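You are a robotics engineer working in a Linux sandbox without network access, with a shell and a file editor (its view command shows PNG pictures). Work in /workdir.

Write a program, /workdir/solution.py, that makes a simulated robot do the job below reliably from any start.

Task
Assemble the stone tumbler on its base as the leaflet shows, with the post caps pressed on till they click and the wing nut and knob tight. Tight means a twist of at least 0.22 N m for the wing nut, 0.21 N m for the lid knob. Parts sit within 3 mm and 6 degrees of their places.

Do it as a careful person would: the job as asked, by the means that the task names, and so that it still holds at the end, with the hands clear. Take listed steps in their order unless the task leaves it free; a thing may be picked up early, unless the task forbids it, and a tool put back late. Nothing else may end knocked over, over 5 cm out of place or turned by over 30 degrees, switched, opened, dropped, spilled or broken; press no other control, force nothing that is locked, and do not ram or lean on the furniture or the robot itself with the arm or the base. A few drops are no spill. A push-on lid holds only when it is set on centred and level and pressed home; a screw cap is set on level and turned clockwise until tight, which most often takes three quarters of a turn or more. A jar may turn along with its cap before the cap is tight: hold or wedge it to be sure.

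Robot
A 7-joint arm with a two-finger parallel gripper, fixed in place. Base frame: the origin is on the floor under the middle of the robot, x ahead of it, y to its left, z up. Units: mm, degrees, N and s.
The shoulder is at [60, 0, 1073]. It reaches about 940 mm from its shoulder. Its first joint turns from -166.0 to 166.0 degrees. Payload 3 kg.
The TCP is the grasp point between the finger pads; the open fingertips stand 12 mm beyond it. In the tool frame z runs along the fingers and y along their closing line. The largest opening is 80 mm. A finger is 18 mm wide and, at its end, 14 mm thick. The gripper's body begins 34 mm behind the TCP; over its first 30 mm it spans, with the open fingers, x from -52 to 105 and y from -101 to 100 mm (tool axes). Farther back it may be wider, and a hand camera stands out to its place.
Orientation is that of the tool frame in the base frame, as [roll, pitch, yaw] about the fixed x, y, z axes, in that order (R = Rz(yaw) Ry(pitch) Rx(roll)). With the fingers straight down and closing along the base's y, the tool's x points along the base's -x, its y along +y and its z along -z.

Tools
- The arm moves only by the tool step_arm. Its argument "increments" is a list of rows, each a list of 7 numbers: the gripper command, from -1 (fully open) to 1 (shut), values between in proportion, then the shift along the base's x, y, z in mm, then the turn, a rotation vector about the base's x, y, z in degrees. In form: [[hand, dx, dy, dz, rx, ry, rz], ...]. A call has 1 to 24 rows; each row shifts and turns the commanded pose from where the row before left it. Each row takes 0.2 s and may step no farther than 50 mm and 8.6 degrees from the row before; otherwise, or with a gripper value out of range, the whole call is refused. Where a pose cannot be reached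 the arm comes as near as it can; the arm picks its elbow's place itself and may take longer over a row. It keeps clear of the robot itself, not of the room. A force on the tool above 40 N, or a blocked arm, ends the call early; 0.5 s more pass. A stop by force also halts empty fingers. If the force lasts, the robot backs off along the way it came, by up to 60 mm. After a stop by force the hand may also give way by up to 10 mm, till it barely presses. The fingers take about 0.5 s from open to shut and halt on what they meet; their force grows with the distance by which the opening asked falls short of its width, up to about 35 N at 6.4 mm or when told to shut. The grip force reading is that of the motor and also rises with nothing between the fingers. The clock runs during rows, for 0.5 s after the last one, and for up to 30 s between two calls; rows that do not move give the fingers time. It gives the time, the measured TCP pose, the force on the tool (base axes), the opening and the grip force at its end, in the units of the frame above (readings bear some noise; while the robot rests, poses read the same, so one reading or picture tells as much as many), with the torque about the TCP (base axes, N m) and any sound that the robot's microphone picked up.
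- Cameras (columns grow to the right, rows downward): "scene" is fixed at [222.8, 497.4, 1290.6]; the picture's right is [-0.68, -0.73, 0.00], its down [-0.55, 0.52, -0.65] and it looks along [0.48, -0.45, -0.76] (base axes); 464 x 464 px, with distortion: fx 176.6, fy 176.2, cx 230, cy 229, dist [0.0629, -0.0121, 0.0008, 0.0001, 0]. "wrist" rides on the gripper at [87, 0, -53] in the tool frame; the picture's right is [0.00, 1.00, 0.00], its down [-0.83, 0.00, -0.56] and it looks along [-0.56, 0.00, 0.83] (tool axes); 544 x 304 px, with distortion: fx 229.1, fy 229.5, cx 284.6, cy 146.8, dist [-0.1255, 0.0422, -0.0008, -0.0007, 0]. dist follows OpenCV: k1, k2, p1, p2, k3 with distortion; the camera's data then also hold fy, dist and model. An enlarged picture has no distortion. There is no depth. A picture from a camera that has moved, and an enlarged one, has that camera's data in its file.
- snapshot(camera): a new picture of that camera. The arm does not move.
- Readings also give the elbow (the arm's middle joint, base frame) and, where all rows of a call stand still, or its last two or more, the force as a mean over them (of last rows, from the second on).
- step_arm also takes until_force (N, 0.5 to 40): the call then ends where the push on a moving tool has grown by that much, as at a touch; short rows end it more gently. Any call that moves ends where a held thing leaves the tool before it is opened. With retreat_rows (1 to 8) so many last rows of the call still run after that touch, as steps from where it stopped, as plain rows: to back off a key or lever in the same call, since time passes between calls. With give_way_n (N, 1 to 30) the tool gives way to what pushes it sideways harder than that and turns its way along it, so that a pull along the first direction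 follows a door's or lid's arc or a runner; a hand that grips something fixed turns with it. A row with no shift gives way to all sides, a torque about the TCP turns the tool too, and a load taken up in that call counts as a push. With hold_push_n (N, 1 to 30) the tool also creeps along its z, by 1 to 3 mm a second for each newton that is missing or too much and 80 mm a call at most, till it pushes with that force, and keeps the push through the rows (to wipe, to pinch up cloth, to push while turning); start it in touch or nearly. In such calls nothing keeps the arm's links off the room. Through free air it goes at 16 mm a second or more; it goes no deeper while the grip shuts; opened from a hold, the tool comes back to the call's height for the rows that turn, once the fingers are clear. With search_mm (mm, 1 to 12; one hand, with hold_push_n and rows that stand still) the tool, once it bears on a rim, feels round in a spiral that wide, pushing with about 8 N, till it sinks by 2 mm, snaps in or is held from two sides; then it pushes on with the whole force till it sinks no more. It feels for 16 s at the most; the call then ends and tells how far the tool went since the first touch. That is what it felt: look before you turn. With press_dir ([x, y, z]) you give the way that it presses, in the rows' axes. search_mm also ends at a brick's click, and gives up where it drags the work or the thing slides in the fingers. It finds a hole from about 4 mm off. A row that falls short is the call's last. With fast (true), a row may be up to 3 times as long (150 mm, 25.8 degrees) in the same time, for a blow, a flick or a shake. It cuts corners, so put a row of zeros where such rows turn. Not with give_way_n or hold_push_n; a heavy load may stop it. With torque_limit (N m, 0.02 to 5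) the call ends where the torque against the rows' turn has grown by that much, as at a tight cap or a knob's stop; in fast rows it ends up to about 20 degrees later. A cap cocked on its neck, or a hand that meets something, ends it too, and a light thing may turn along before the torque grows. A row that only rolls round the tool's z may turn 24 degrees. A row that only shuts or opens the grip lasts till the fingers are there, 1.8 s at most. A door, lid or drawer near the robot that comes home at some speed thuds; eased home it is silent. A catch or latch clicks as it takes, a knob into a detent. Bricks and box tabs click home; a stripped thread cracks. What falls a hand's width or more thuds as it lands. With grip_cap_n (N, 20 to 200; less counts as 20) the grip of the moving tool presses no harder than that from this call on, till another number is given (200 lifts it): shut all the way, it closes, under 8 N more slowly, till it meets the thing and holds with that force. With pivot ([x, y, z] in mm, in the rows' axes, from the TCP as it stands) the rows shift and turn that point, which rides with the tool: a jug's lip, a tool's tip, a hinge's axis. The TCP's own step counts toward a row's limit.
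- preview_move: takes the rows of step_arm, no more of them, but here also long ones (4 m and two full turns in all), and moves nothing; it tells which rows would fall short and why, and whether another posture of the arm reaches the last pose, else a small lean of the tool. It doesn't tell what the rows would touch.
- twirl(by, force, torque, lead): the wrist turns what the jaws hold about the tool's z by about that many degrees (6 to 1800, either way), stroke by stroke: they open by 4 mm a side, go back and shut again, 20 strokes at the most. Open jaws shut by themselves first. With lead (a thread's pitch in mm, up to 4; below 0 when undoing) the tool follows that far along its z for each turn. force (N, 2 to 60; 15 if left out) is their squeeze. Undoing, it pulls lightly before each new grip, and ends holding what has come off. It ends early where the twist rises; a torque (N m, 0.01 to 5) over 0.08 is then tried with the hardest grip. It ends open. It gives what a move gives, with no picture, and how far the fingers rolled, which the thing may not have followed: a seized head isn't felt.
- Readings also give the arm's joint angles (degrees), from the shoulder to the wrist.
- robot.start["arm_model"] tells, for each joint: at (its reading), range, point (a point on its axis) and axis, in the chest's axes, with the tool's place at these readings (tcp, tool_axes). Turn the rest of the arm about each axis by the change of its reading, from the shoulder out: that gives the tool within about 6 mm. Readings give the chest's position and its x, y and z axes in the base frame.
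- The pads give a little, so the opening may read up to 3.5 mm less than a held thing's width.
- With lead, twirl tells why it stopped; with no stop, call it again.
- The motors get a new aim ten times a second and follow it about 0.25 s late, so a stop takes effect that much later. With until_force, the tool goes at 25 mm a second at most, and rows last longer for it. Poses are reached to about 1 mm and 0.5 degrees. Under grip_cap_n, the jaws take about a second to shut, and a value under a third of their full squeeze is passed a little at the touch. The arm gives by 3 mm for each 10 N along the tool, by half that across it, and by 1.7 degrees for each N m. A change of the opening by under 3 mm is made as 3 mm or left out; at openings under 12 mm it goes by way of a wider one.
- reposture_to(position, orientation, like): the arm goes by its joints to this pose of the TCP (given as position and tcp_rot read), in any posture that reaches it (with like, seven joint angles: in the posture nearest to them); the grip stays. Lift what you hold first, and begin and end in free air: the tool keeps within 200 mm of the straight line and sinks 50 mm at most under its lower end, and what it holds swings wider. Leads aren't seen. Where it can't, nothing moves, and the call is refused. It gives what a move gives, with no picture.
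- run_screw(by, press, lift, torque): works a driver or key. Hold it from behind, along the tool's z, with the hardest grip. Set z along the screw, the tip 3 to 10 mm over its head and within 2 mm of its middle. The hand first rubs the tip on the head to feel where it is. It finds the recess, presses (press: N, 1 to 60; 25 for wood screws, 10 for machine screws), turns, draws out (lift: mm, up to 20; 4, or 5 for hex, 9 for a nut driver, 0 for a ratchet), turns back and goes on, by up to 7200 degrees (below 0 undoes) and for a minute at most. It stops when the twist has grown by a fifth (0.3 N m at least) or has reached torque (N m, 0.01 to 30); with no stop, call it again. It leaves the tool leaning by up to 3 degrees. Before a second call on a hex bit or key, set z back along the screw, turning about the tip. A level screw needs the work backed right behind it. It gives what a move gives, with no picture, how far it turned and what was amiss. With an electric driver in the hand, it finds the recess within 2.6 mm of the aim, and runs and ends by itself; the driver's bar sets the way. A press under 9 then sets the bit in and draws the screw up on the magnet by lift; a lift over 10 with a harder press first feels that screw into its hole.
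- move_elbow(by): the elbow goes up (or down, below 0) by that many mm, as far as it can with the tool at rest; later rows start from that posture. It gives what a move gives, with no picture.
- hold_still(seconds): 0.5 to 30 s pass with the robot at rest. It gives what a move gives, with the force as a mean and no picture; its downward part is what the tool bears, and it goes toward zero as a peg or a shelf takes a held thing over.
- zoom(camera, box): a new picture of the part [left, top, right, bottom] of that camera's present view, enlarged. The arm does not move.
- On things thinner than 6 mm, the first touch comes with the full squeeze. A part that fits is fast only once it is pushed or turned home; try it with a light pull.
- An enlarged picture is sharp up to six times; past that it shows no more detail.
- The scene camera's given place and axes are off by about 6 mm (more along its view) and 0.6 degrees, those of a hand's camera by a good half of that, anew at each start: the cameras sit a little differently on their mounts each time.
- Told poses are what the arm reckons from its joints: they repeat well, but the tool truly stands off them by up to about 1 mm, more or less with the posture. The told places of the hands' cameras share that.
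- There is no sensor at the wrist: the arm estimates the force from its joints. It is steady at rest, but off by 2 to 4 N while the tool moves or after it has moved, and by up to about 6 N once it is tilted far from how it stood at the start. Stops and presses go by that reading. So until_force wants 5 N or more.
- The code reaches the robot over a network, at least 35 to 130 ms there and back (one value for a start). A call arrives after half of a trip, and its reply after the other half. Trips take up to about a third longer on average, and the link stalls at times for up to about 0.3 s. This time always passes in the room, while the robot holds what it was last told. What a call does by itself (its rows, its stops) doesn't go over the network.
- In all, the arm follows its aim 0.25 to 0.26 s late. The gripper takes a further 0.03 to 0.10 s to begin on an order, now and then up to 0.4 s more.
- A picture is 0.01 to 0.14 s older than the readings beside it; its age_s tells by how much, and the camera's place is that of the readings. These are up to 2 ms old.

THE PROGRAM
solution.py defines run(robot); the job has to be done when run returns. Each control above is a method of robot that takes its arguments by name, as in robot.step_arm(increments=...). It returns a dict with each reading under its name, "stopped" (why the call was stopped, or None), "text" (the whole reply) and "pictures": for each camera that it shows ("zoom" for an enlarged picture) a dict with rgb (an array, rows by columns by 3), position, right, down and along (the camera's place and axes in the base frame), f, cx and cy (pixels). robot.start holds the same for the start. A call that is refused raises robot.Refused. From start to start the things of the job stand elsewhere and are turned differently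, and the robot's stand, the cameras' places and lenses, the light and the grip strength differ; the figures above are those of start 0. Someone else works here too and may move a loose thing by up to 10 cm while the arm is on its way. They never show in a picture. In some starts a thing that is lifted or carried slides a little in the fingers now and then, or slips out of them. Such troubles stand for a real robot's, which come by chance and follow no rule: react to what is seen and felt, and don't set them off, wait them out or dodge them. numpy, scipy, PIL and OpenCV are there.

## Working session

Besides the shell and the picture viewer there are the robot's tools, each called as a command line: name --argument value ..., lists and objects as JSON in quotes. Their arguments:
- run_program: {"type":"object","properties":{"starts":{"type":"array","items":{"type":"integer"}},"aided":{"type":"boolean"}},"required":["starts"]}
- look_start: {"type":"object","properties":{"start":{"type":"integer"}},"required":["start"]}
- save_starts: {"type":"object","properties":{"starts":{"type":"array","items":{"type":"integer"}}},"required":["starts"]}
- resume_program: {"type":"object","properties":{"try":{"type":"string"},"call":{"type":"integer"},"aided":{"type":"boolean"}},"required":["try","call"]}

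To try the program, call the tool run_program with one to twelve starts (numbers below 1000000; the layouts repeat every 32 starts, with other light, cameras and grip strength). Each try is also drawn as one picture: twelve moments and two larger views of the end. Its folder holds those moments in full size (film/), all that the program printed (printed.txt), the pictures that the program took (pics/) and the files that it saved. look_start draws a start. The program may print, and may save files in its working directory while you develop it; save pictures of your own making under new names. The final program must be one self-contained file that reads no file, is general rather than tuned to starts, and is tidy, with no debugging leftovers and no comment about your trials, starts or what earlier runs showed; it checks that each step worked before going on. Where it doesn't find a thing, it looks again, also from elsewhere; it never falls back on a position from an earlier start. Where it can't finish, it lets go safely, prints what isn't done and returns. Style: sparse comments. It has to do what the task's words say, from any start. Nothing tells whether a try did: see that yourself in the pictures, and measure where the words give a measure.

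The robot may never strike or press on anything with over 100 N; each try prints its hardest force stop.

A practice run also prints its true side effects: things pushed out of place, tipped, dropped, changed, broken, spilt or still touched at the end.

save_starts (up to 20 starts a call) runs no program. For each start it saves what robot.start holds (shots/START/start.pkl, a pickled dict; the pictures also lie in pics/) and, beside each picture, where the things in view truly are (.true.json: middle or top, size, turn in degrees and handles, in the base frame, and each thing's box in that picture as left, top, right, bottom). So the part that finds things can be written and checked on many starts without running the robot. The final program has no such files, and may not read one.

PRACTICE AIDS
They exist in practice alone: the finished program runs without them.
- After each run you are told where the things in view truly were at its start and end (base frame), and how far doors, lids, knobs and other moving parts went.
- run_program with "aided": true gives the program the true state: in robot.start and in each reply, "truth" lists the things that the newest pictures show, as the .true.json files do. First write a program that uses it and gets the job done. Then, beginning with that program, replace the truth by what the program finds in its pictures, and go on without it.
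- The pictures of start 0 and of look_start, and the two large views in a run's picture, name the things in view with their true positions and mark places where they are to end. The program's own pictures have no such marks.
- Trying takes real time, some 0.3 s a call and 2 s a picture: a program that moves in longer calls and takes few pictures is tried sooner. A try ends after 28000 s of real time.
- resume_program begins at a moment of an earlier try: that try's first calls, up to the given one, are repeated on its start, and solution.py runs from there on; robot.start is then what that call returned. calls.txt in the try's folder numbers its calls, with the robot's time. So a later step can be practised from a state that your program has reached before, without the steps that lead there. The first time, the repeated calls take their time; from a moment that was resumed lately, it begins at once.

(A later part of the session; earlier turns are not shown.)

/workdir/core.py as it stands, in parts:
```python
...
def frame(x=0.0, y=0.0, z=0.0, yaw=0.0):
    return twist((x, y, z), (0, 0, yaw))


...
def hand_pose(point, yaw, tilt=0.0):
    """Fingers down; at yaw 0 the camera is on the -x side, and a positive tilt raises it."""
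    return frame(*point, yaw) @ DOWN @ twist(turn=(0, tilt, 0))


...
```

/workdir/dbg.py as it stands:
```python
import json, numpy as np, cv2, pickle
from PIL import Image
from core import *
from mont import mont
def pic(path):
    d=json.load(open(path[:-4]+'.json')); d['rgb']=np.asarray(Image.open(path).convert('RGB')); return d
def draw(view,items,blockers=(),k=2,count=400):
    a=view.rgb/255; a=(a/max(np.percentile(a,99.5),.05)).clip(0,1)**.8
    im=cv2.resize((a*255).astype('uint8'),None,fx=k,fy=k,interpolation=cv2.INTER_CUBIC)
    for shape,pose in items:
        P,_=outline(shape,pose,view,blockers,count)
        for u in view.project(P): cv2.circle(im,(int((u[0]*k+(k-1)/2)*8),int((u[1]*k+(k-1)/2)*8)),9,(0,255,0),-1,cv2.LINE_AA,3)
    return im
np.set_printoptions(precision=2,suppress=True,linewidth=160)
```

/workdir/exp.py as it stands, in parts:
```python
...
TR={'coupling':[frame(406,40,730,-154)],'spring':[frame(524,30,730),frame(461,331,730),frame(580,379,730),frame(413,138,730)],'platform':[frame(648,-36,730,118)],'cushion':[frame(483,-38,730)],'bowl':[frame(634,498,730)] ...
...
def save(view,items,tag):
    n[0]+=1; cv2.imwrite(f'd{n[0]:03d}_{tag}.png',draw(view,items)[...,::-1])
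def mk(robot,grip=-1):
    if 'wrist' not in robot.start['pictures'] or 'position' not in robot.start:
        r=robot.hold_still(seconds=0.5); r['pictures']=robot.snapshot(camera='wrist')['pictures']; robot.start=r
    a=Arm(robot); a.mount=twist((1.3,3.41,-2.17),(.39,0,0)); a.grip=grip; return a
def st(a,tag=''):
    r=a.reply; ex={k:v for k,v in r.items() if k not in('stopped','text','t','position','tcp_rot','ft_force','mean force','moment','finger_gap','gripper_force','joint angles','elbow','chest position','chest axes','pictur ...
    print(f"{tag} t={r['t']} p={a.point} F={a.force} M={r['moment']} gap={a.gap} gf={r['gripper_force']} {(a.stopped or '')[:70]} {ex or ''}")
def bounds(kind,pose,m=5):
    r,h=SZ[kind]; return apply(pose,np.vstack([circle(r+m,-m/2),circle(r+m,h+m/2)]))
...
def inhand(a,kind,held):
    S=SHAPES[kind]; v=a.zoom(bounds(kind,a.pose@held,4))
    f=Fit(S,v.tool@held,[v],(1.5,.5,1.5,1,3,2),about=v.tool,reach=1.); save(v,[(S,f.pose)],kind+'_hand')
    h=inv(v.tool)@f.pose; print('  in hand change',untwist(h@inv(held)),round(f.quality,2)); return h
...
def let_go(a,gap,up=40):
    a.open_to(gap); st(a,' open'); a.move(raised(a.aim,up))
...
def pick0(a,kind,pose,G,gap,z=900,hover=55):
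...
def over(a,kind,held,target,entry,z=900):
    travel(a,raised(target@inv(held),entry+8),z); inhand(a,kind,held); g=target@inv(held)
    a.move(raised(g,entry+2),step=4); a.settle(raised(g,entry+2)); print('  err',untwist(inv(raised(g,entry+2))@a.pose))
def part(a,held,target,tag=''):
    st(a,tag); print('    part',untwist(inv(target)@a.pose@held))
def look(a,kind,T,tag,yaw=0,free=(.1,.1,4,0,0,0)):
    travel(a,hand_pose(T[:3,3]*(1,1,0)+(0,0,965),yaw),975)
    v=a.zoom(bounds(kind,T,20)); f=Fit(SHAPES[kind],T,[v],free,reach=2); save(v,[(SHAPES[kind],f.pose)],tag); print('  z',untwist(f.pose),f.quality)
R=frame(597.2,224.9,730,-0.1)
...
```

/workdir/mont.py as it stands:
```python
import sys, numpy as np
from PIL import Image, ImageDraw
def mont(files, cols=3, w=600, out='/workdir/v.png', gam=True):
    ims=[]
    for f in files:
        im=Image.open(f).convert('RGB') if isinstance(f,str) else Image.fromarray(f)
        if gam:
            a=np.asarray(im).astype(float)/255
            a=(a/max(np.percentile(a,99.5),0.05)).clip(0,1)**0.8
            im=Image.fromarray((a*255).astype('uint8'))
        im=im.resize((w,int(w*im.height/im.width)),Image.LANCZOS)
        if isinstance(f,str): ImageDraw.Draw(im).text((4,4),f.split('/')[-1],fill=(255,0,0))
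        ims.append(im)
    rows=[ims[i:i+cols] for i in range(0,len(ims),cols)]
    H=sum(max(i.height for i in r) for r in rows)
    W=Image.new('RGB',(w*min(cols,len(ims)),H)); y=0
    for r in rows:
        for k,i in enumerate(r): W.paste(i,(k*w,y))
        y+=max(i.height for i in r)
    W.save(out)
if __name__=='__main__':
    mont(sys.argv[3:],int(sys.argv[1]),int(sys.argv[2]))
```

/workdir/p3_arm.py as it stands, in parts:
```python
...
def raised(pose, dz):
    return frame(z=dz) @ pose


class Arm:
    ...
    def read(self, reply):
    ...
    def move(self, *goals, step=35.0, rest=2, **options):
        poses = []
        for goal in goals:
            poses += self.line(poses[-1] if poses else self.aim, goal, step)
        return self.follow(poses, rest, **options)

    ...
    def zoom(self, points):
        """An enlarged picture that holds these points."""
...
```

resume_program --try "017_start0" --call 544

```text
start 0: the program ran to its end; ended at 1017 s after 69 calls; force stops 3, the hardest at 46 N; side effects: tu knob is still touched; picture: runs/018_start0/film.png
truly, at the start (base frame, mm): drive coupling middle [406.0, 40.0, 746.0], turned -154.0 degrees; coil spring middle [524.0, 30.0, 747.0], turned 138.0 degrees; coil spring middle [461.0, 331.0, 747.0], turned 34.0 degrees; coil spring middle [580.0, 379.0, 747.0], turned -102.0 degrees; coil spring middle [413.0, 138.0, 747.0], turned -177.0 degrees; bowl platform middle [648.0, -36.0, 794.0], turned 118.0 degrees; bowl cushion middle [483.0, -38.0, 735.0], turned -90.0 degrees; tumbler bowl middle [634.0, 498.0, 767.0], turned 92.0 degrees; steel spacer middle [539.0, 96.0, 735.0], turned 68.0 degrees; bowl lid middle [447.0, 454.0, 744.0], turned -94.0 degrees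; nylon washer middle [483.0, 192.0, 735.0], turned 141.0 degrees; post cap middle [703.0, 317.0, 740.0], turned -6.0 degrees; post cap middle [468.0, 64.0, 740.0], turned -159.0 degrees; post cap middle [452.0, 104.0, 740.0], turned 83.0 degrees; post cap middle [380.0, -7.0, 740.0], turned 79.0 degrees; wing nut middle [655.0, 92.0, 739.0], turned -16.0 degrees
truly, at the end (base frame, mm): coil spring middle [549.0, 275.0, 797.0], turned -109.0 degrees; bowl platform middle [599.0, 225.0, 878.0], turned 90.0 degrees; tumbler bowl middle [599.0, 225.0, 866.0], turned -4.0 degrees; steel spacer middle [599.0, 225.0, 874.0], turned -12.0 degrees; bowl lid middle [447.0, 454.0, 744.0], turned -91.0 degrees; nylon washer middle [483.0, 192.0, 735.0], turned 141.0 degrees; post cap middle [548.0, 275.0, 829.0], turned -102.0 degrees; post cap middle [548.0, 175.0, 829.0], turned 78.0 degrees; wing nut middle [599.0, 225.0, 888.0], turned 160.0 degrees; lid knob middle [597.0, 227.0, 952.0], turned 21.0 degrees; leaflet middle [921.0, 438.0, 863.0], turned -92.0 degrees
hut t=967.5 p=[490.  196.2 852.7] F=[-2.46 -0.41  4.97] M=[0.02, -0.23, -0.06] gap=0.0 gf=27.3  {'stops so far': '3, the hardest at 46 N'}
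 up t=969.4 p=[489.8 195.8 877. ] F=[0.28 0.19 0.65] M=[-0.03, 0.17, -0.04] gap=0.0 gf=26.7  {'stops so far': '3, the hardest at 46 N'}
  in hand change [-0.23 -0.11 -1.5  -0.18  1.35 -0.17] 0.16
  in hand change [ 0.22  0.02 -0.09 -0.29 -0.17  0.21] 0.08
  err [-0.39 -0.27 -0.35 -0.01  0.1  -0.1 ]
 low t=982.2 p=[ 605.   230.3 1044.6] F=[-0.98  0.33  1.  ] M=[0.09, 0.02, -0.02] gap=0.0 gf=26.9  {'stops so far': '3, the hardest at 46 N'}
    part [-0.1  -0.14 -3.58 -0.03  0.1   0.1 ]
 open t=983.5 p=[ 605.   230.3 1044.6] F=[-0.47  0.62  1.21] M=[0.07, 0.11, 0.0] gap=36.0 gf=0.0  {'stops so far': '3, the hardest at 46 N'}
  z [597.2  224.95 924.57  -0.     0.    -0.1 ] 0.10990911731358292
knob at [ 502.24 -116.79  730.      0.     -0.      0.  ] 0.62
 down t=1000.2 p=[ 502.  -116.1  743.5] F=[-0.7 -0.2  0.8] M=[0.06, -0.13, 0.01] gap=46.0 gf=0.1  {'stops so far': '3, the hardest at 46 N'}
 shut t=1001.6 p=[ 502.  -116.2  743.4] F=[-0.65 -0.18  0.85] M=[0.07, -0.13, 0.03] gap=30.6 gf=34.8  {'stops so far': '3, the hardest at 46 N'}
 up t=1003.5 p=[ 502.5 -116.5  768.1] F=[-0.37 -0.47 -0.19] M=[0.05, 0.18, -0.09] gap=30.6 gf=34.6  {'stops so far': '3, the hardest at 46 N'}
  in hand change [-4.1  -0.29  2.65 -0.12  1.96  0.25] 0.83
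  in hand change [-3.5  -0.27  2.21 -0.41  2.51  0.26] 0.78
  err [ 0.13  0.14  0.3  -0.4  -0.3  -0.4 ]
 low t=1017.5 p=[596.6 225.  956.5] F=[-1.   0.1  0.7] M=[-0.04, -0.06, -0.05] gap=30.6 gf=35.0 stopped in row 8: the force on the tool changed by as much as was aske {'stops so far': '3, the hardest at 46 N', 'stopped in row 8': "the force on the tool changed by as much as was asked; the commanded pose now lies on the row's line, as far along as the tool got"}
    part [ 0.1  -0.02  7.    0.4  -0.3   0.4 ]
t: 1017.5
position: [596.6, 225.0, 956.5]
tcp_rot: [179.6, 0.7, -119.6]
ft_force: [-1.0, 0.1, 0.7]
moment: [-0.04, -0.06, -0.05]
finger_gap: 30.6
gripper_force: 35.0
joint angles: [21.7, 13.4, 0.9, 119.0, 0.7, 47.2, -38.3]
elbow: [201.9, 58.1, 1360.9]
joints allow a turn about the tool's z of: [160.0, -180.0]
chest position: [0.1, 0.0, 1072.7]
chest axes: [[1.0, 0.0, 0.0], [0.0, 1.0, 0.0], [0.0, 0.0, 1.0]]
stops so far: 3, the hardest at 46 N
stopped in row 8: the force on the tool changed by as much as was asked; the commanded pose now lies on the row's line, as far along as the tool got
```

```bash
cd /workdir; cut -c1-170 runs/018_start0/printed.txt | head -30;  tail -1 runs/018_start0/calls.txt;python3 mont.py 4 480 runs/018_start0/d0*.png
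```

```text
t: 926.3
position: [499.9, 199.8, 999.9]
tcp_rot: [179.9, -0.1, -180.0]
ft_force: [0.8, 0.3, 1.4]
moment: [-0.05, 0.07, 0.0]
finger_gap: 19.9
gripper_force: 0.1
joint angles: [28.2, -5.7, -3.8, 136.5, -0.3, 49.2, 24.6]
elbow: [106.9, 19.0, 1396.1]
chest position: [0.1, 0.0, 1072.7]
chest axes: [[1.0, 0.0, 0.0], [0.0, 1.0, 0.0], [0.0, 0.0, 1.0]]
lid at [446.84 452.95 730.    -0.     0.     0.  ] 0.66
 down t=937.3 p=[446.7 452.7 753.1] F=[-1.1  0.1  0.4] M=[0.0, -0.1, -0.15] gap=55.9 gf=0.0  
 shut t=938.6 p=[446.6 452.7 752.9] F=[-1.28 -0.17  0.25] M=[0.0, 0.07, -0.05] gap=35.4 gf=35.3  
 up t=940.3 p=[447.  452.4 777.4] F=[-0.27  0.52 -0.05] M=[0.02, 0.14, -0.13] gap=0.0 gf=27.1 stopped in row 7: the held thing left the tool; the commanded pose is  {'sto
  in hand change [ 1.55  0.1   0.31 -0.11 -0.87  0.01] 0.16
  in hand change [ 0.73 -0.44 -0.76  0.15 -0.4  -0.04] 0.16
  err [-0.61 -0.81 -0.9   0.2  -0.1   0.  ]
 low t=953.6 p=[597.5 223.9 954.8] F=[-0.2  0.2  1.8] M=[0.02, 0.16, -0.07] gap=0.0 gf=27.6 stopped in row 11: the force on the tool changed by as much as was ask {'stopp
    part [ 0.96 -0.52 33.7  -0.13 -0.15 -0.  ]
 open t=955.0 p=[597.6 224.  955.1] F=[0.55 0.52 0.92] M=[-0.07, 0.17, 0.0] gap=49.7 gf=0.0  
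  z [597.11 224.81 894.86   0.     0.   -30.1 ] 0.26988441942607944
washer at [482.51 190.71 730.     0.     0.    -0.  ] 0.75
 down t=966.1 p=[490.2 196.2 852.2] F=[-3.8 -0.8  6.3] M=[0.07, -0.5, 0.02] gap=39.7 gf=0.1 stopped in row 3: the force on the tool passed its limit at 46 N (the  {'stops
 shut t=967.5 p=[490.  196.2 852.7] F=[-2.46 -0.41  4.97] M=[0.02, -0.23, -0.06] gap=0.0 gf=27.3  {'stops so far': '3, the hardest at 46 N'}
 up t=969.4 p=[489.8 195.8 877. ] F=[0.28 0.19 0.65] M=[-0.03, 0.17, -0.04] gap=0.0 gf=26.7  {'stops so far': '3, the hardest at 46 N'}
  in hand change [-0.23 -0.11 -1.5  -0.18  1.35 -0.17] 0.16
  in hand change [ 0.22  0.02 -0.09 -0.29 -0.17  0.21] 0.08
  err [-0.39 -0.27 -0.35 -0.01  0.1  -0.1 ]
 low t=982.2 p=[ 605.   230.3 1044.6] F=[-0.98  0.33  1.  ] M=[0.09, 0.02, -0.02] gap=0.0 gf=26.9  {'stops so far': '3, the hardest at 46 N'}
613 1017.5 s step_arm
```

View /workdir/v.png

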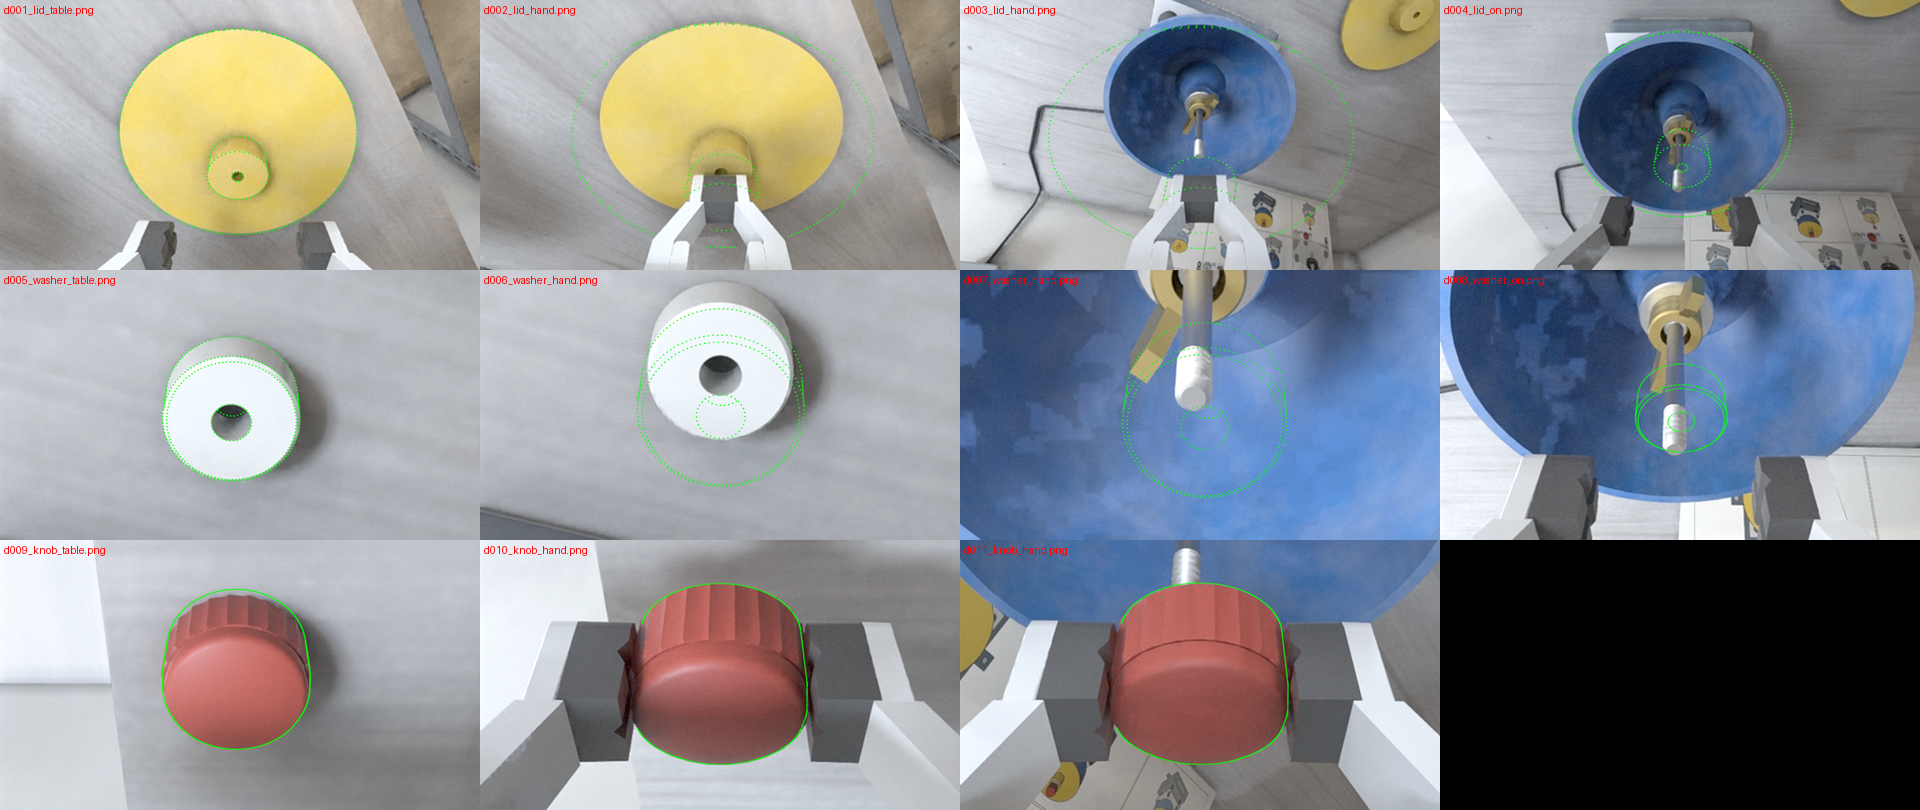

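```bash
cd /workdir; grep -n "zoom\|repos" runs/018_start0/calls.txt | tail -12; cat > solution.py <<'E'
import sys; sys.path.insert(0,'/workdir')
from exp import *
def run(robot):
    a=mk(robot)
    for k in range(6):
        h=pick0(a,'lid',TR['lid'][0],hand_pose((0,0,23),50),56,z=800)
        a.move(raised(a.aim,100)); st(a); inhand(a,'lid',h)
        a.move(raised(a.aim,-115)); st(a); a.move(raised(a.aim,-14),step=2,until_force=6); st(a); let_go(a,50,50)
E
```

```text
551:551 926.3 s reposture_to
554:554 932.0 s zoom
561:561 940.3 s zoom
563:563 945.5 s zoom
573:573 958.8 s zoom
575:575 962.4 s zoom
581:581 969.5 s zoom
583:583 973.5 s zoom
593:593 987.5 s zoom
595:595 993.1 s zoom
604:604 1003.6 s zoom
607:607 1010.0 s zoom
```

resume_program --try "018_start0" --call 552

```text
start 0: the program ran to its end; ended at 1043 s after 87 calls; force stops 0; side effects: none; picture: runs/019_start0/film.png
truly, at the start (base frame, mm): drive coupling middle [406.0, 40.0, 746.0], turned -154.0 degrees; coil spring middle [524.0, 30.0, 747.0], turned 138.0 degrees; coil spring middle [461.0, 331.0, 747.0], turned 34.0 degrees; coil spring middle [580.0, 379.0, 747.0], turned -102.0 degrees; coil spring middle [413.0, 138.0, 747.0], turned -177.0 degrees; bowl platform middle [648.0, -36.0, 794.0], turned 118.0 degrees; bowl cushion middle [483.0, -38.0, 735.0], turned -90.0 degrees; tumbler bowl middle [634.0, 498.0, 767.0], turned 92.0 degrees; steel spacer middle [539.0, 96.0, 735.0], turned 68.0 degrees; bowl lid middle [447.0, 454.0, 744.0], turned -94.0 degrees; nylon washer middle [483.0, 192.0, 735.0], turned 141.0 degrees; post cap middle [703.0, 317.0, 740.0], turned -6.0 degrees; post cap middle [468.0, 64.0, 740.0], turned -159.0 degrees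; post cap middle [452.0, 104.0, 740.0], turned 83.0 degrees; post cap middle [380.0, -7.0, 740.0], turned 79.0 degrees; wing nut middle [655.0, 92.0, 739.0], turned -16.0 degrees
truly, at the end (base frame, mm): bowl platform middle [597.0, 224.0, 878.0], turned 90.0 degrees; tumbler bowl middle [597.0, 224.0, 866.0], turned -4.0 degrees; steel spacer middle [597.0, 224.0, 874.0], turned -12.0 degrees; bowl lid middle [451.0, 455.0, 744.0], turned -93.0 degrees; post cap middle [548.0, 175.0, 829.0], turned 78.0 degrees; wing nut middle [597.0, 224.0, 888.0], turned 160.0 degrees
7, -0.06] gap=35.4 gf=34.9 stopped in row 7: the force on the tool changed by as much as was aske {'stopped in row 7': "the force on the tool changed by as much as was asked; the commanded pose now lies on the row's line, as far along as the tool got"}
 open t=1000.9 p=[448.5 454.  753.6] F=[-0.62  0.5   0.67] M=[-0.1, 0.11, -0.05] gap=50.4 gf=0.1  
lid at [448.88 453.53 730.    -0.     0.     0.  ] 0.74
 down t=1009.2 p=[448.8 453.8 752.7] F=[-0.1 -0.4  0.9] M=[0.09, -0.03, -0.03] gap=56.4 gf=0.0  
 shut t=1010.6 p=[448.8 453.7 753.2] F=[ 0.16 -0.29  0.65] M=[0.08, 0.05, -0.08] gap=35.4 gf=35.1  
 up t=1012.5 p=[448.9 453.6 778.2] F=[-0.3  -0.26  0.32] M=[0.2, -0.21, -0.02] gap=35.4 gf=35.2  
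  in hand change [-0.93 -0.79  1.11 -0.05  0.27  0.15] 0.82
 t=1014.7 p=[448.8 454.  878.1] F=[ 0.47 -0.55 -0.1 ] M=[0.14, 0.09, -0.21] gap=35.4 gf=34.9  
  in hand change [-0.98 -0.81  1.06 -0.07  0.36  0.16] 0.8
 t=1017.1 p=[448.9 453.9 762.9] F=[-0.27  0.2  -0.77] M=[0.09, -0.11, -0.03] gap=35.4 gf=35.1  
 t=1019.2 p=[449.2 454.2 752.7] F=[ 0.  -1.4  1.9] M=[0.0, -0.1, -0.06] gap=35.4 gf=35.1 stopped in row 8: the force on the tool changed by as much as was aske {'stopped in row 8': "the force on the tool changed by as much as was asked; the commanded pose now lies on the row's line, as far along as the tool got"}
 open t=1020.5 p=[449.2 454.2 752.7] F=[ 0.25 -0.11  1.24] M=[-0.17, 0.02, -0.07] gap=50.4 gf=0.1  
lid at [449.67 453.82 730.    -0.     0.     0.  ] 0.76
 down t=1030.8 p=[449.9 454.  753.5] F=[ 0.9 -0.4  1. ] M=[0.08, 0.26, -0.02] gap=56.4 gf=0.1  
 shut t=1032.2 p=[449.8 454.  753.5] F=[ 0.8  -0.69  1.42] M=[0.04, 0.18, 0.11] gap=35.4 gf=35.2  
 up t=1034.1 p=[449.4 454.7 778.7] F=[ 0.93  0.15 -0.48] M=[0.07, 0.08, -0.21] gap=35.4 gf=34.9  
  in hand change [-0.75 -1.08  1.29 -0.05  0.28  0.12] 0.83
 t=1036.3 p=[449.5 454.5 878.4] F=[-0.97 -0.13 -0.52] M=[0.05, -0.03, 0.02] gap=35.4 gf=34.7  
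  in hand change [-0.84 -1.1   1.23 -0.05  0.39  0.14] 0.81
 t=1038.7 p=[449.7 454.5 763.4] F=[ 0.43  0.   -0.02] M=[-0.1, 0.06, -0.09] gap=35.4 gf=35.3  
 t=1040.8 p=[450.6 454.6 753.7] F=[-0.1 -1.1 -0.2] M=[0.09, 0.04, 0.01] gap=35.4 gf=35.2 stopped in row 8: the force on the tool changed by as much as was aske {'stopped in row 8': "the force on the tool changed by as much as was asked; the commanded pose now lies on the row's line, as far along as the tool got"}
 open t=1042.0 p=[450.7 454.6 753.7] F=[-0.43 -1.39  0.55] M=[0.09, 0.04, 0.02] gap=50.4 gf=0.0
```

```bash
cd /workdir; cut -c1-170 runs/019_start0/printed.txt | head -30;  tail -1 runs/019_start0/calls.txt;python3 mont.py 4 480 runs/019_start0/d00*.png
```

```text
lid at [446.47 452.98 730.    -0.     0.     0.  ] 0.7
 down t=936.9 p=[446.7 453.1 752.9] F=[0.6 0.2 0.6] M=[0.07, 0.01, 0.04] gap=55.9 gf=0.1  
 shut t=938.2 p=[446.6 453.1 752.8] F=[0.4  0.23 1.09] M=[0.1, 0.11, 0.1] gap=35.4 gf=35.0  
 up t=940.2 p=[446.3 453.6 777.6] F=[ 0.32 -0.55 -1.01] M=[0.19, -0.02, -0.17] gap=35.4 gf=35.2  
  in hand change [-0.93 -1.12  1.01 -0.08  0.29  0.19] 0.83
 t=942.4 p=[446.1 453.1 878.2] F=[ 0.07  0.73 -0.76] M=[-0.04, 0.05, -0.13] gap=35.4 gf=35.0  
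  in hand change [-0.99 -1.11  0.96 -0.06  0.4   0.2 ] 0.82
 t=944.7 p=[446.4 453.4 763.2] F=[ 0.29 -0.53 -0.91] M=[0.19, -0.03, -0.04] gap=35.4 gf=35.2  
 t=946.9 p=[446.7 453.1 752.6] F=[ 0.6 -0.3  0.2] M=[0.08, 0.07, -0.15] gap=35.4 gf=35.1 stopped in row 8: the force on the tool changed by as much as was aske {'stopped 
 open t=948.0 p=[446.6 453.1 752.7] F=[ 0.36 -0.62  0.59] M=[0.09, 0.1, -0.15] gap=50.4 gf=0.0  
lid at [447.16 452.86 730.    -0.     0.     0.  ] 0.68
 down t=954.5 p=[447.3 453.2 753.1] F=[-0.25  0.05  1.35] M=[-0.03, 0.02, -0.03] gap=56.4 gf=0.1  
 shut t=955.8 p=[447.3 453.  753.1] F=[-0.62  0.21  0.91] M=[0.06, 0.01, -0.03] gap=35.4 gf=34.8  
 up t=957.8 p=[447.2 452.5 778.3] F=[-0.32 -0.13 -0.46] M=[0.08, -0.09, -0.03] gap=35.4 gf=35.5  
  in hand change [-1.15 -0.92  1.1  -0.12  0.28  0.17] 0.83
 t=960.0 p=[447.4 452.7 877.7] F=[-0.03 -0.74 -0.94] M=[0.14, -0.16, -0.25] gap=35.4 gf=35.2  
  in hand change [-1.22 -0.92  1.06 -0.12  0.4   0.19] 0.82
 t=962.3 p=[446.9 453.1 762.9] F=[ 0.14 -0.05 -0.39] M=[0.04, -0.14, -0.07] gap=35.4 gf=35.2  
 t=964.4 p=[447.3 453.4 753. ] F=[1.3 0.1 1.1] M=[0.01, 0.15, -0.14] gap=35.4 gf=35.4 stopped in row 8: the force on the tool changed by as much as was aske {'stopped in 
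 open t=965.7 p=[447.3 453.4 753. ] F=[ 1.15 -0.25  1.04] M=[-0.02, 0.2, -0.2] gap=50.4 gf=0.1  
lid at [447.55 452.97 730.    -0.     0.     0.  ] 0.74
 down t=972.0 p=[447.7 452.9 753. ] F=[-0.25 -0.6   0.71] M=[0.13, 0.03, 0.11] gap=56.4 gf=0.2  
 shut t=973.4 p=[447.6 453.  753. ] F=[-0.13 -0.38  0.98] M=[-0.11, -0.11, 0.09] gap=35.4 gf=34.8  
 up t=975.3 p=[447.7 452.5 777.8] F=[-0.58  1.05 -0.25] M=[-0.02, -0.01, -0.09] gap=35.4 gf=34.8  
  in hand change [-1.11 -1.18  1.34 -0.12  0.24  0.33] 0.81
 t=977.5 p=[447.7 453.  878.2] F=[-0.91 -0.95  0.05] M=[0.2, -0.1, -0.07] gap=35.4 gf=34.8  
  in hand change [-1.18 -1.18  1.27 -0.11  0.34  0.34] 0.81
 t=979.9 p=[447.7 452.9 762.7] F=[-0.13 -0.29 -0.65] M=[0.11, -0.01, 0.07] gap=35.4 gf=35.0  
 t=982.0 p=[447.7 453.5 752.9] F=[-0.3  0.6  0.7] M=[0.06, -0.18, -0.06] gap=35.4 gf=35.4 stopped in row 8: the force on the tool changed by as much as was aske {'stopped
 open t=983.1 p=[447.7 453.5 752.9] F=[-0.46  0.47  0.76] M=[0.04, -0.09, -0.04] gap=50.4 gf=0.1  
639 1043.3 s step_arm
```

View /workdir/v.png

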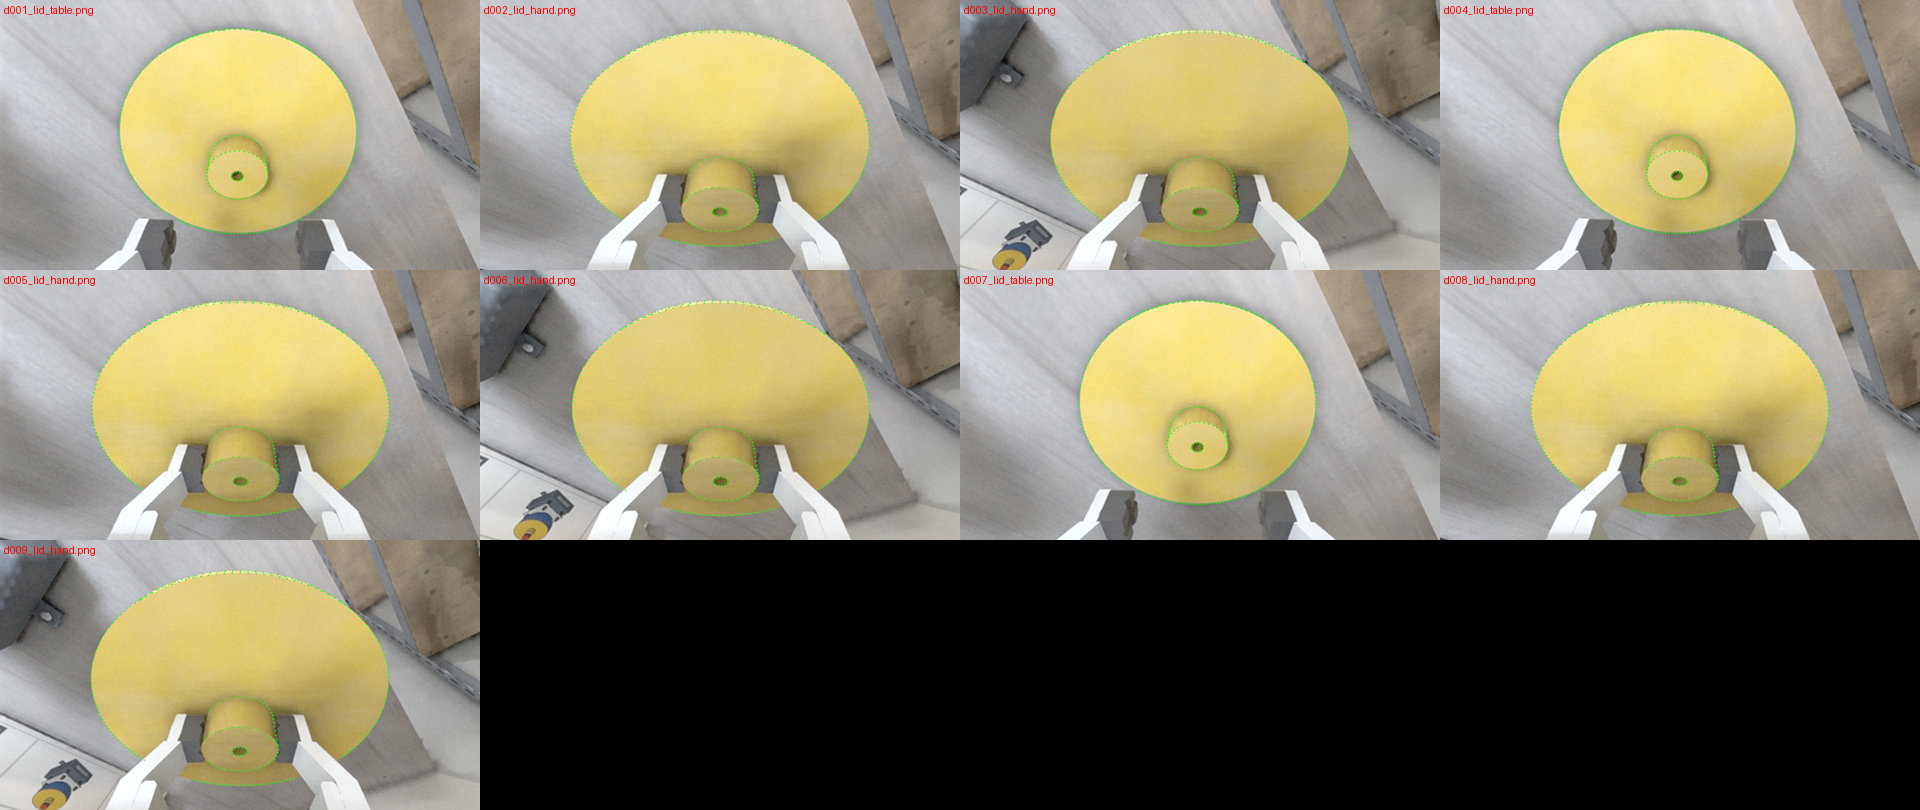

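```bash
cd /workdir; cat > solution.py <<'E'
import sys; sys.path.insert(0,'/workdir')
from exp import *
def run(robot):
    a=mk(robot); R=frame(596.6,223.8,730)
    h=pick0(a,'lid',TR['lid'][0],hand_pose((0,0,23),50),56,z=1000)
    T=R@frame(0,0,168,-30)
    over(a,'lid',h,T,46,z=1000)
    a.move(raised(a.aim,-52),step=2,until_force=8); part(a,h,T,' low')
    let_go(a,50,50); look(a,'lid',T,'lid_on')
    h=pick0(a,'washer',TR['washer'][0],hand_pose((2,0,15),16,-20),40,z=1000)
    T=R@frame(0,0,196)
    over(a,'washer',h,T,18,z=1000)
    a.move(raised(a.aim,-24),step=2,until_force=8); part(a,h,T,' low')
    let_go(a,36,50); look(a,'washer',T,'washer_on')
    h=pick0(a,'knob',TR['knob'][0],hand_pose((0,0,13.5),0),46,z=1000)
    T=R@frame(0,0,206,60)
    over(a,'knob',h,T,9,z=1000)
    a.move(raised(a.aim,-14),step=1,until_force=6); part(a,h,T,' low')
E
```

```text
(no output)
```

resume_program --try "018_start0" --call 552

```text
start 0: the program ran to its end; ended at 1025 s after 63 calls; force stops 0; side effects: tu knob is still touched; picture: runs/020_start0/film.png
truly, at the start (base frame, mm): drive coupling middle [406.0, 40.0, 746.0], turned -154.0 degrees; coil spring middle [524.0, 30.0, 747.0], turned 138.0 degrees; coil spring middle [461.0, 331.0, 747.0], turned 34.0 degrees; coil spring middle [580.0, 379.0, 747.0], turned -102.0 degrees; coil spring middle [413.0, 138.0, 747.0], turned -177.0 degrees; bowl platform middle [648.0, -36.0, 794.0], turned 118.0 degrees; bowl cushion middle [483.0, -38.0, 735.0], turned -90.0 degrees; tumbler bowl middle [634.0, 498.0, 767.0], turned 92.0 degrees; steel spacer middle [539.0, 96.0, 735.0], turned 68.0 degrees; bowl lid middle [447.0, 454.0, 744.0], turned -94.0 degrees; nylon washer middle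 [483.0, 192.0, 735.0], turned 141.0 degrees; post cap middle [703.0, 317.0, 740.0], turned -6.0 degrees; post cap middle [468.0, 64.0, 740.0], turned -159.0 degrees; post cap middle [452.0, 104.0, 740.0], turned 83.0 degrees; post cap middle [380.0, -7.0, 740.0], turned 79.0 degrees; wing nut middle [655.0, 92.0, 739.0], turned -16.0 degrees
truly, at the end (base frame, mm): bowl platform middle [597.0, 225.0, 878.0], turned 90.0 degrees; tumbler bowl middle [597.0, 225.0, 866.0], turned -4.0 degrees; bowl lid middle [598.0, 225.0, 912.0], turned -119.0 degrees; nylon washer middle [597.0, 225.0, 931.0], turned 141.0 degrees; post cap middle [548.0, 275.0, 829.0], turned -102.0 degrees; post cap middle [548.0, 175.0, 830.0], turned 78.0 degrees; lid knob middle [597.0, 225.0, 949.0], turned 21.0 degrees; leaflet middle [921.0, 438.0, 863.0], turned -92.0 degrees
1 p=[447.2 453.1 778.5] F=[-0.05 -0.53 -0.52] M=[0.07, -0.1, 0.0] gap=35.4 gf=35.2  
  in hand change [-1.01 -1.12  1.08 -0.14  0.25  0.2 ] 0.83
  in hand change [-1.24 -1.02  1.45 -0.02  0.32  0.25] 0.79
  err [-0.3   0.63  0.2   0.2   0.2  -0.  ]
 low t=959.3 p=[597.5 224.3 920.9] F=[-1.68 -1.19  6.43] M=[0.04, 0.02, -0.18] gap=35.1 gf=34.4  
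    part [ 0.17  0.76 -0.3  -0.08  0.06  0.  ]
 open t=960.9 p=[597.4 224.3 920.9] F=[0.6  0.16 0.76] M=[-0.07, -0.02, -0.14] gap=50.0 gf=0.1  
  z [596.65 223.69 896.45   0.    -0.   -30.  ] 0.5506693697382836
washer at [482.49 190.42 730.    -0.     0.     0.  ] 0.85
 down t=975.4 p=[484.6 190.1 745.1] F=[-1.   0.7  1.5] M=[-0.16, 0.11, -0.06] gap=40.1 gf=0.1  
 shut t=976.8 p=[484.6 190.1 745.1] F=[-1.01  0.66  1.45] M=[-0.14, 0.1, -0.05] gap=22.9 gf=35.4  
 up t=978.7 p=[484.2 190.  770.3] F=[-2.01  0.55  0.66] M=[0.08, -0.1, -0.11] gap=22.9 gf=34.3  
  in hand change [ 0.09 -1.7   0.33 -0.45  0.32 -0.39] 0.71
  in hand change [ 0.95 -1.3  -0.25 -0.32  0.72 -1.03] 0.6
  err [-0.05  0.22  0.02 -0.17  0.2   0.09]
 low t=990.7 p=[598.7 224.2 940.8] F=[-1.1 -0.1  1.5] M=[0.03, -0.02, -0.14] gap=22.9 gf=35.1 stopped in row 13: the force on the tool changed by as much as was ask {'stopped in row 13': "the force on the tool changed by as much as was asked; the commanded pose now lies on the row's line, as far along as the tool got"}
    part [ 0.01  0.76 -0.3   0.12 -0.07 -0.07]
 open t=992.1 p=[598.7 224.2 940.8] F=[-0.89 -0.01  0.83] M=[0.04, -0.01, -0.13] gap=35.9 gf=0.0  
  z [596.57 222.97 926.08   0.     0.    -0.  ] 0.8206663511108047
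knob at [ 501.88 -116.56  730.      0.     -0.     -0.  ] 0.61
 down t=1007.4 p=[ 502.  -116.2  743.8] F=[-0.4  0.1  0.1] M=[0.03, -0.11, 0.08] gap=45.9 gf=0.0  
 shut t=1008.7 p=[ 501.9 -116.3  743.6] F=[-0.44  0.09  0.14] M=[0.05, -0.1, 0.08] gap=30.6 gf=34.5  
 up t=1010.6 p=[ 501.8 -116.3  767.4] F=[ 0.24  0.35 -0.37] M=[0.11, 0.08, -0.13] gap=30.6 gf=35.3  
  in hand change [-3.86 -0.59  2.26 -0.1   1.96  0.52] 0.82
  in hand change [-3.7  -0.53  2.11 -0.02  2.33  0.41] 0.8
  err [ 0.81 -0.76  0.4   0.1   0.1   0.1 ]
 low t=1024.6 p=[596.5 223.3 953.1] F=[-0.5  0.   0.7] M=[0.06, 0.06, 0.17] gap=30.6 gf=34.9 stopped in row 9: the force on the tool changed by as much as was aske {'stopped in row 9': "the force on the tool changed by as much as was asked; the commanded pose now lies on the row's line, as far along as the tool got"}
    part [-0.63 -0.53  3.3   0.    0.1  -0.1 ]
```

```bash
cd /workdir; cut -c1-170 runs/020_start0/printed.txt | head -14;  tail -1 runs/020_start0/calls.txt;python3 mont.py 4 480 runs/020_start0/d0*.png
```

```text
lid at [446.76 452.91 730.    -0.     0.     0.  ] 0.67
 down t=938.8 p=[447.1 453.  753.2] F=[-0.8  0.3  1.7] M=[-0.13, 0.02, -0.02] gap=55.9 gf=0.1  
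 shut t=940.1 p=[447.  452.9 753. ] F=[-0.47  0.51  1.79] M=[-0.09, 0.08, -0.04] gap=35.4 gf=34.9  
 up t=942.1 p=[447.2 453.1 778.5] F=[-0.05 -0.53 -0.52] M=[0.07, -0.1, 0.0] gap=35.4 gf=35.2  
  in hand change [-1.01 -1.12  1.08 -0.14  0.25  0.2 ] 0.83
  in hand change [-1.24 -1.02  1.45 -0.02  0.32  0.25] 0.79
  err [-0.3   0.63  0.2   0.2   0.2  -0.  ]
 low t=959.3 p=[597.5 224.3 920.9] F=[-1.68 -1.19  6.43] M=[0.04, 0.02, -0.18] gap=35.1 gf=34.4  
    part [ 0.17  0.76 -0.3  -0.08  0.06  0.  ]
 open t=960.9 p=[597.4 224.3 920.9] F=[0.6  0.16 0.76] M=[-0.07, -0.02, -0.14] gap=50.0 gf=0.1  
  z [596.65 223.69 896.45   0.    -0.   -30.  ] 0.5506693697382836
washer at [482.49 190.42 730.    -0.     0.     0.  ] 0.85
 down t=975.4 p=[484.6 190.1 745.1] F=[-1.   0.7  1.5] M=[-0.16, 0.11, -0.06] gap=40.1 gf=0.1  
 shut t=976.8 p=[484.6 190.1 745.1] F=[-1.01  0.66  1.45] M=[-0.14, 0.1, -0.05] gap=22.9 gf=35.4  
615 1024.6 s step_arm
```

View /workdir/v.png

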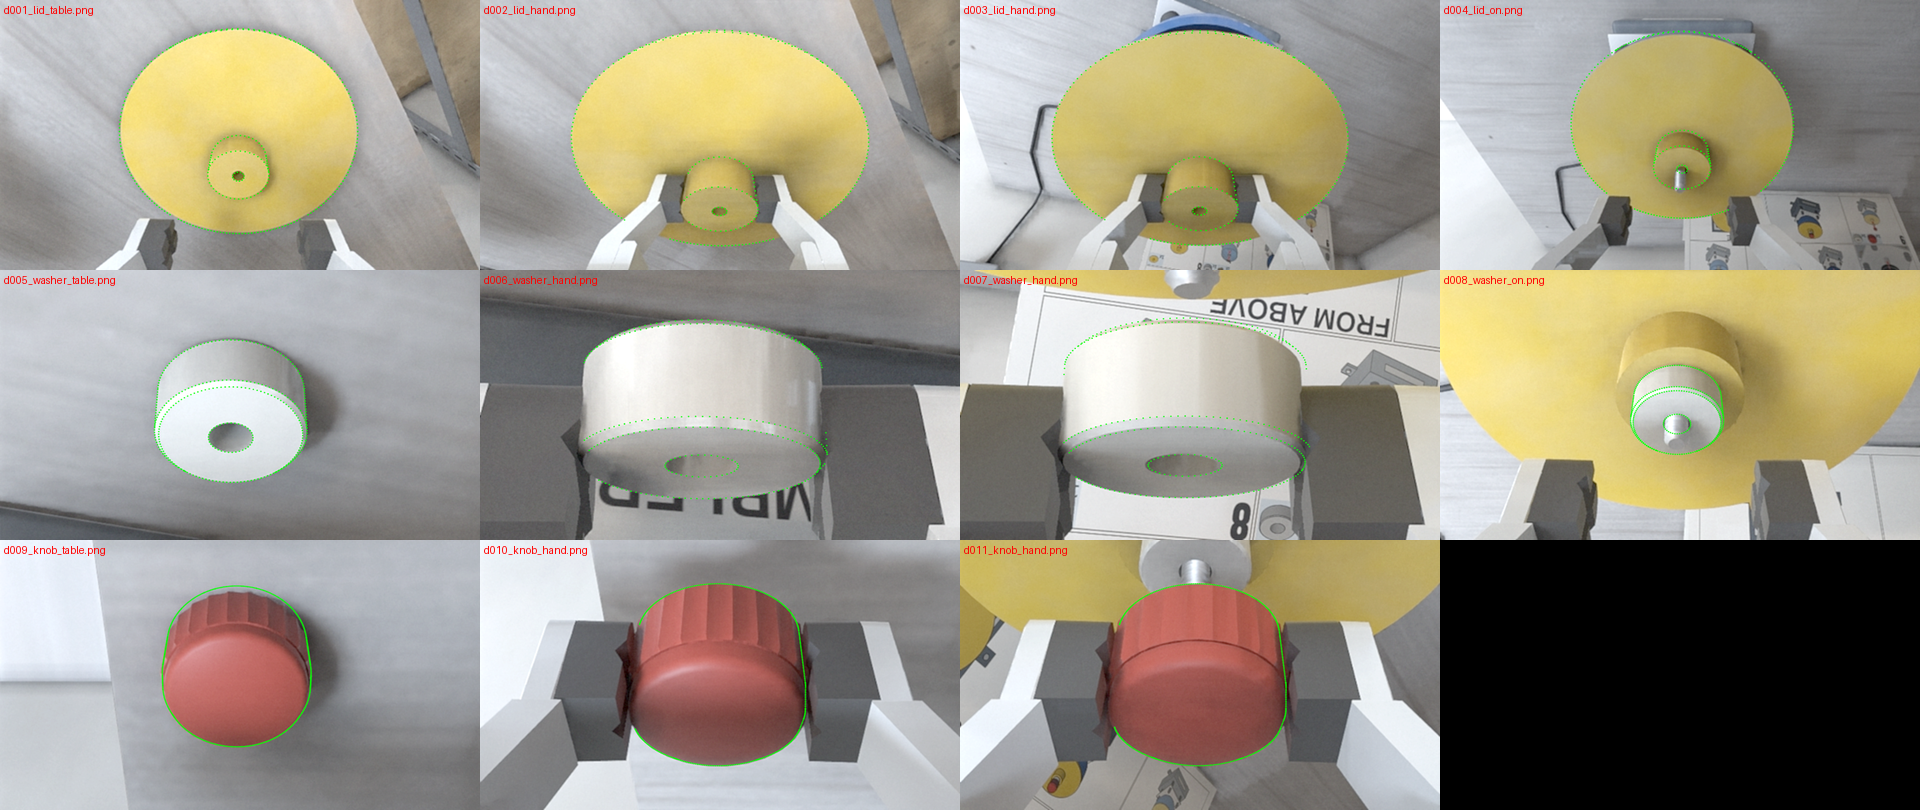

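```bash
cd /workdir; cat > solution.py <<'E'
import sys; sys.path.insert(0,'/workdir')
from exp import *
def run(robot):
    a=mk(robot,1); R=frame(596.6,223.8,730)
    for k in range(3):
        r=robot.twirl(by=900,force=15,torque=0.35,lead=1); print(r['text']); a.read(r); a.aim=a.pose; a.grip=1-a.gap/40
        T=R@frame(0,0,208); v=a.zoom(bounds('knob',T,12)); save(v,[(SHAPES['knob'],T)],'knob')
E
```

```text
(no output)
```

resume_program --try "020_start0" --call 615

```text
start 0: the program ran to its end; ended at 1031 s after 8 calls; force stops 0; side effects: none; picture: runs/021_start0/film.png
truly, at the start (base frame, mm): drive coupling middle [406.0, 40.0, 746.0], turned -154.0 degrees; coil spring middle [524.0, 30.0, 747.0], turned 138.0 degrees; coil spring middle [461.0, 331.0, 747.0], turned 34.0 degrees; coil spring middle [580.0, 379.0, 747.0], turned -102.0 degrees; coil spring middle [413.0, 138.0, 747.0], turned -177.0 degrees; bowl platform middle [648.0, -36.0, 794.0], turned 118.0 degrees; bowl cushion middle [483.0, -38.0, 735.0], turned -90.0 degrees; tumbler bowl middle [634.0, 498.0, 767.0], turned 92.0 degrees; steel spacer middle [539.0, 96.0, 735.0], turned 68.0 degrees; bowl lid middle [447.0, 454.0, 744.0], turned -94.0 degrees; nylon washer middle [483.0, 192.0, 735.0], turned 141.0 degrees; post cap middle [703.0, 317.0, 740.0], turned -6.0 degrees; post cap middle [468.0, 64.0, 740.0], turned -159.0 degrees; post cap middle [452.0, 104.0, 740.0], turned 83.0 degrees; post cap middle [380.0, -7.0, 740.0], turned 79.0 degrees; wing nut middle [655.0, 92.0, 739.0], turned -16.0 degrees
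truly, at the end (base frame, mm): bowl platform middle [597.0, 224.0, 878.0], turned 90.0 degrees; tumbler bowl middle [597.0, 224.0, 866.0], turned -4.0 degrees; bowl lid middle [597.0, 225.0, 912.0], turned -123.0 degrees; nylon washer middle [483.0, 192.0, 735.0], turned 141.0 degrees; post cap middle [548.0, 275.0, 829.0], turned -102.0 degrees; post cap middle [548.0, 175.0, 829.0], turned 78.0 degrees; lid knob middle [504.0, -116.0, 739.0], turned -39.0 degrees; leaflet middle [921.0, 438.0, 863.0], turned -92.0 degrees
t: 1026.2
position: [596.3, 222.8, 978.7]
tcp_rot: [179.9, -0.3, -120.1]
ft_force: [-0.5, 0.9, 0.8]
mean force: [-0.54, 0.88, 0.82]
moment: [0.0, -0.06, 0.06]
finger_gap: 0.0
gripper_force: 25.8
joint angles: [14.8, 11.8, 8.1, 117.7, -2.2, 50.9, -35.9]
elbow: [196.9, 47.9, 1366.0]
chest position: [0.2, -0.1, 1073.1]
chest axes: [[1.0, 0.0, 0.0], [0.0, 1.0, 0.0], [0.0, 0.0, 1.0]]
fingers rolled: 0.0
strokes: 0
stopped: the jaws are shut, and hold nothing
t: 1028.4
position: [596.3, 222.8, 978.8]
tcp_rot: [179.9, -0.3, -120.1]
ft_force: [-0.5, 0.9, 0.8]
mean force: [-0.52, 0.86, 0.81]
moment: [-0.01, -0.04, 0.05]
finger_gap: 0.0
gripper_force: 25.1
joint angles: [14.8, 11.8, 8.1, 117.7, -2.2, 50.9, -35.9]
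elbow: [196.9, 47.9, 1366.0]
chest position: [0.2, -0.1, 1073.1]
chest axes: [[1.0, 0.0, 0.0], [0.0, 1.0, 0.0], [0.0, 0.0, 1.0]]
fingers rolled: 0.0
strokes: 0
stopped: the jaws are shut, and hold nothing
t: 1030.6
position: [596.3, 222.8, 978.7]
tcp_rot: [179.9, -0.3, -120.1]
ft_force: [-0.5, 0.9, 0.8]
mean force: [-0.49, 0.84, 0.81]
moment: [-0.01, -0.06, 0.06]
finger_gap: 0.0
gripper_force: 26.2
joint angles: [14.8, 11.8, 8.1, 117.7, -2.2, 50.9, -35.9]
elbow: [196.9, 47.9, 1366.0]
chest position: [0.2, -0.1, 1073.1]
chest axes: [[1.0, 0.0, 0.0], [0.0, 1.0, 0.0], [0.0, 0.0, 1.0]]
fingers rolled: 0.0
strokes: 0
stopped: the jaws are shut, and hold nothing
```

```bash
cd /workdir; python3 mont.py 3 600 runs/021_start0/d0*.png
```

```text
(no output)
```

View /workdir/v.png

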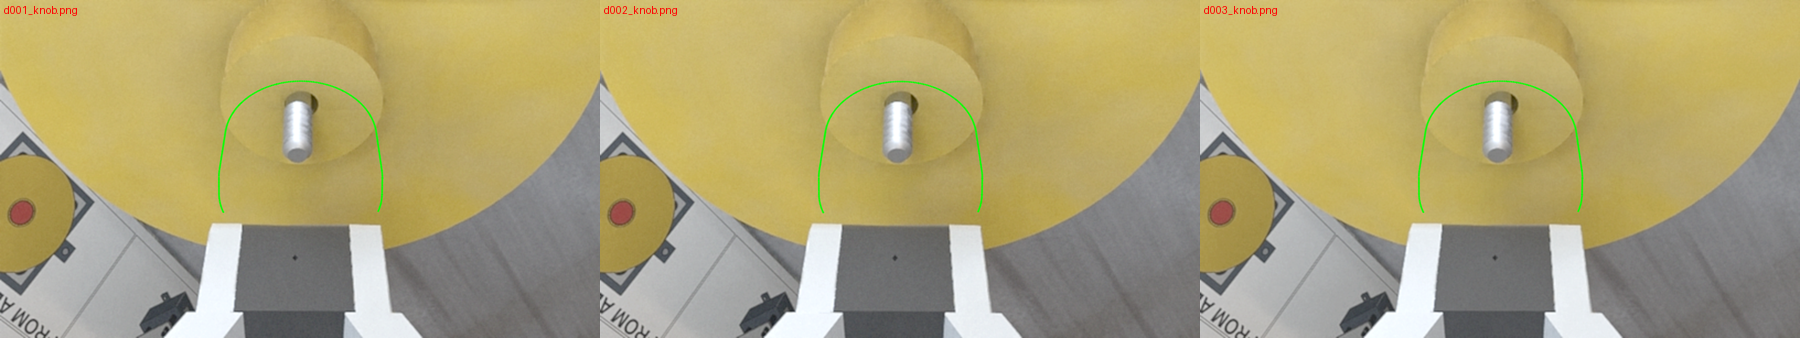

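```bash
cd /workdir; cp runs/020_start0/solution.py solution.py; cat >> solution.py <<'E'
    for k in range(3):
        r=robot.twirl(by=900,force=15,torque=0.35,lead=1); print(r['text']); a.read(r); a.aim=a.pose; a.grip=1-a.gap/40
        T=R@frame(0,0,208); v=a.zoom(bounds('knob',T,12)); save(v,[(SHAPES['knob'],T)],'knob')
E
```

```text
(no output)
```

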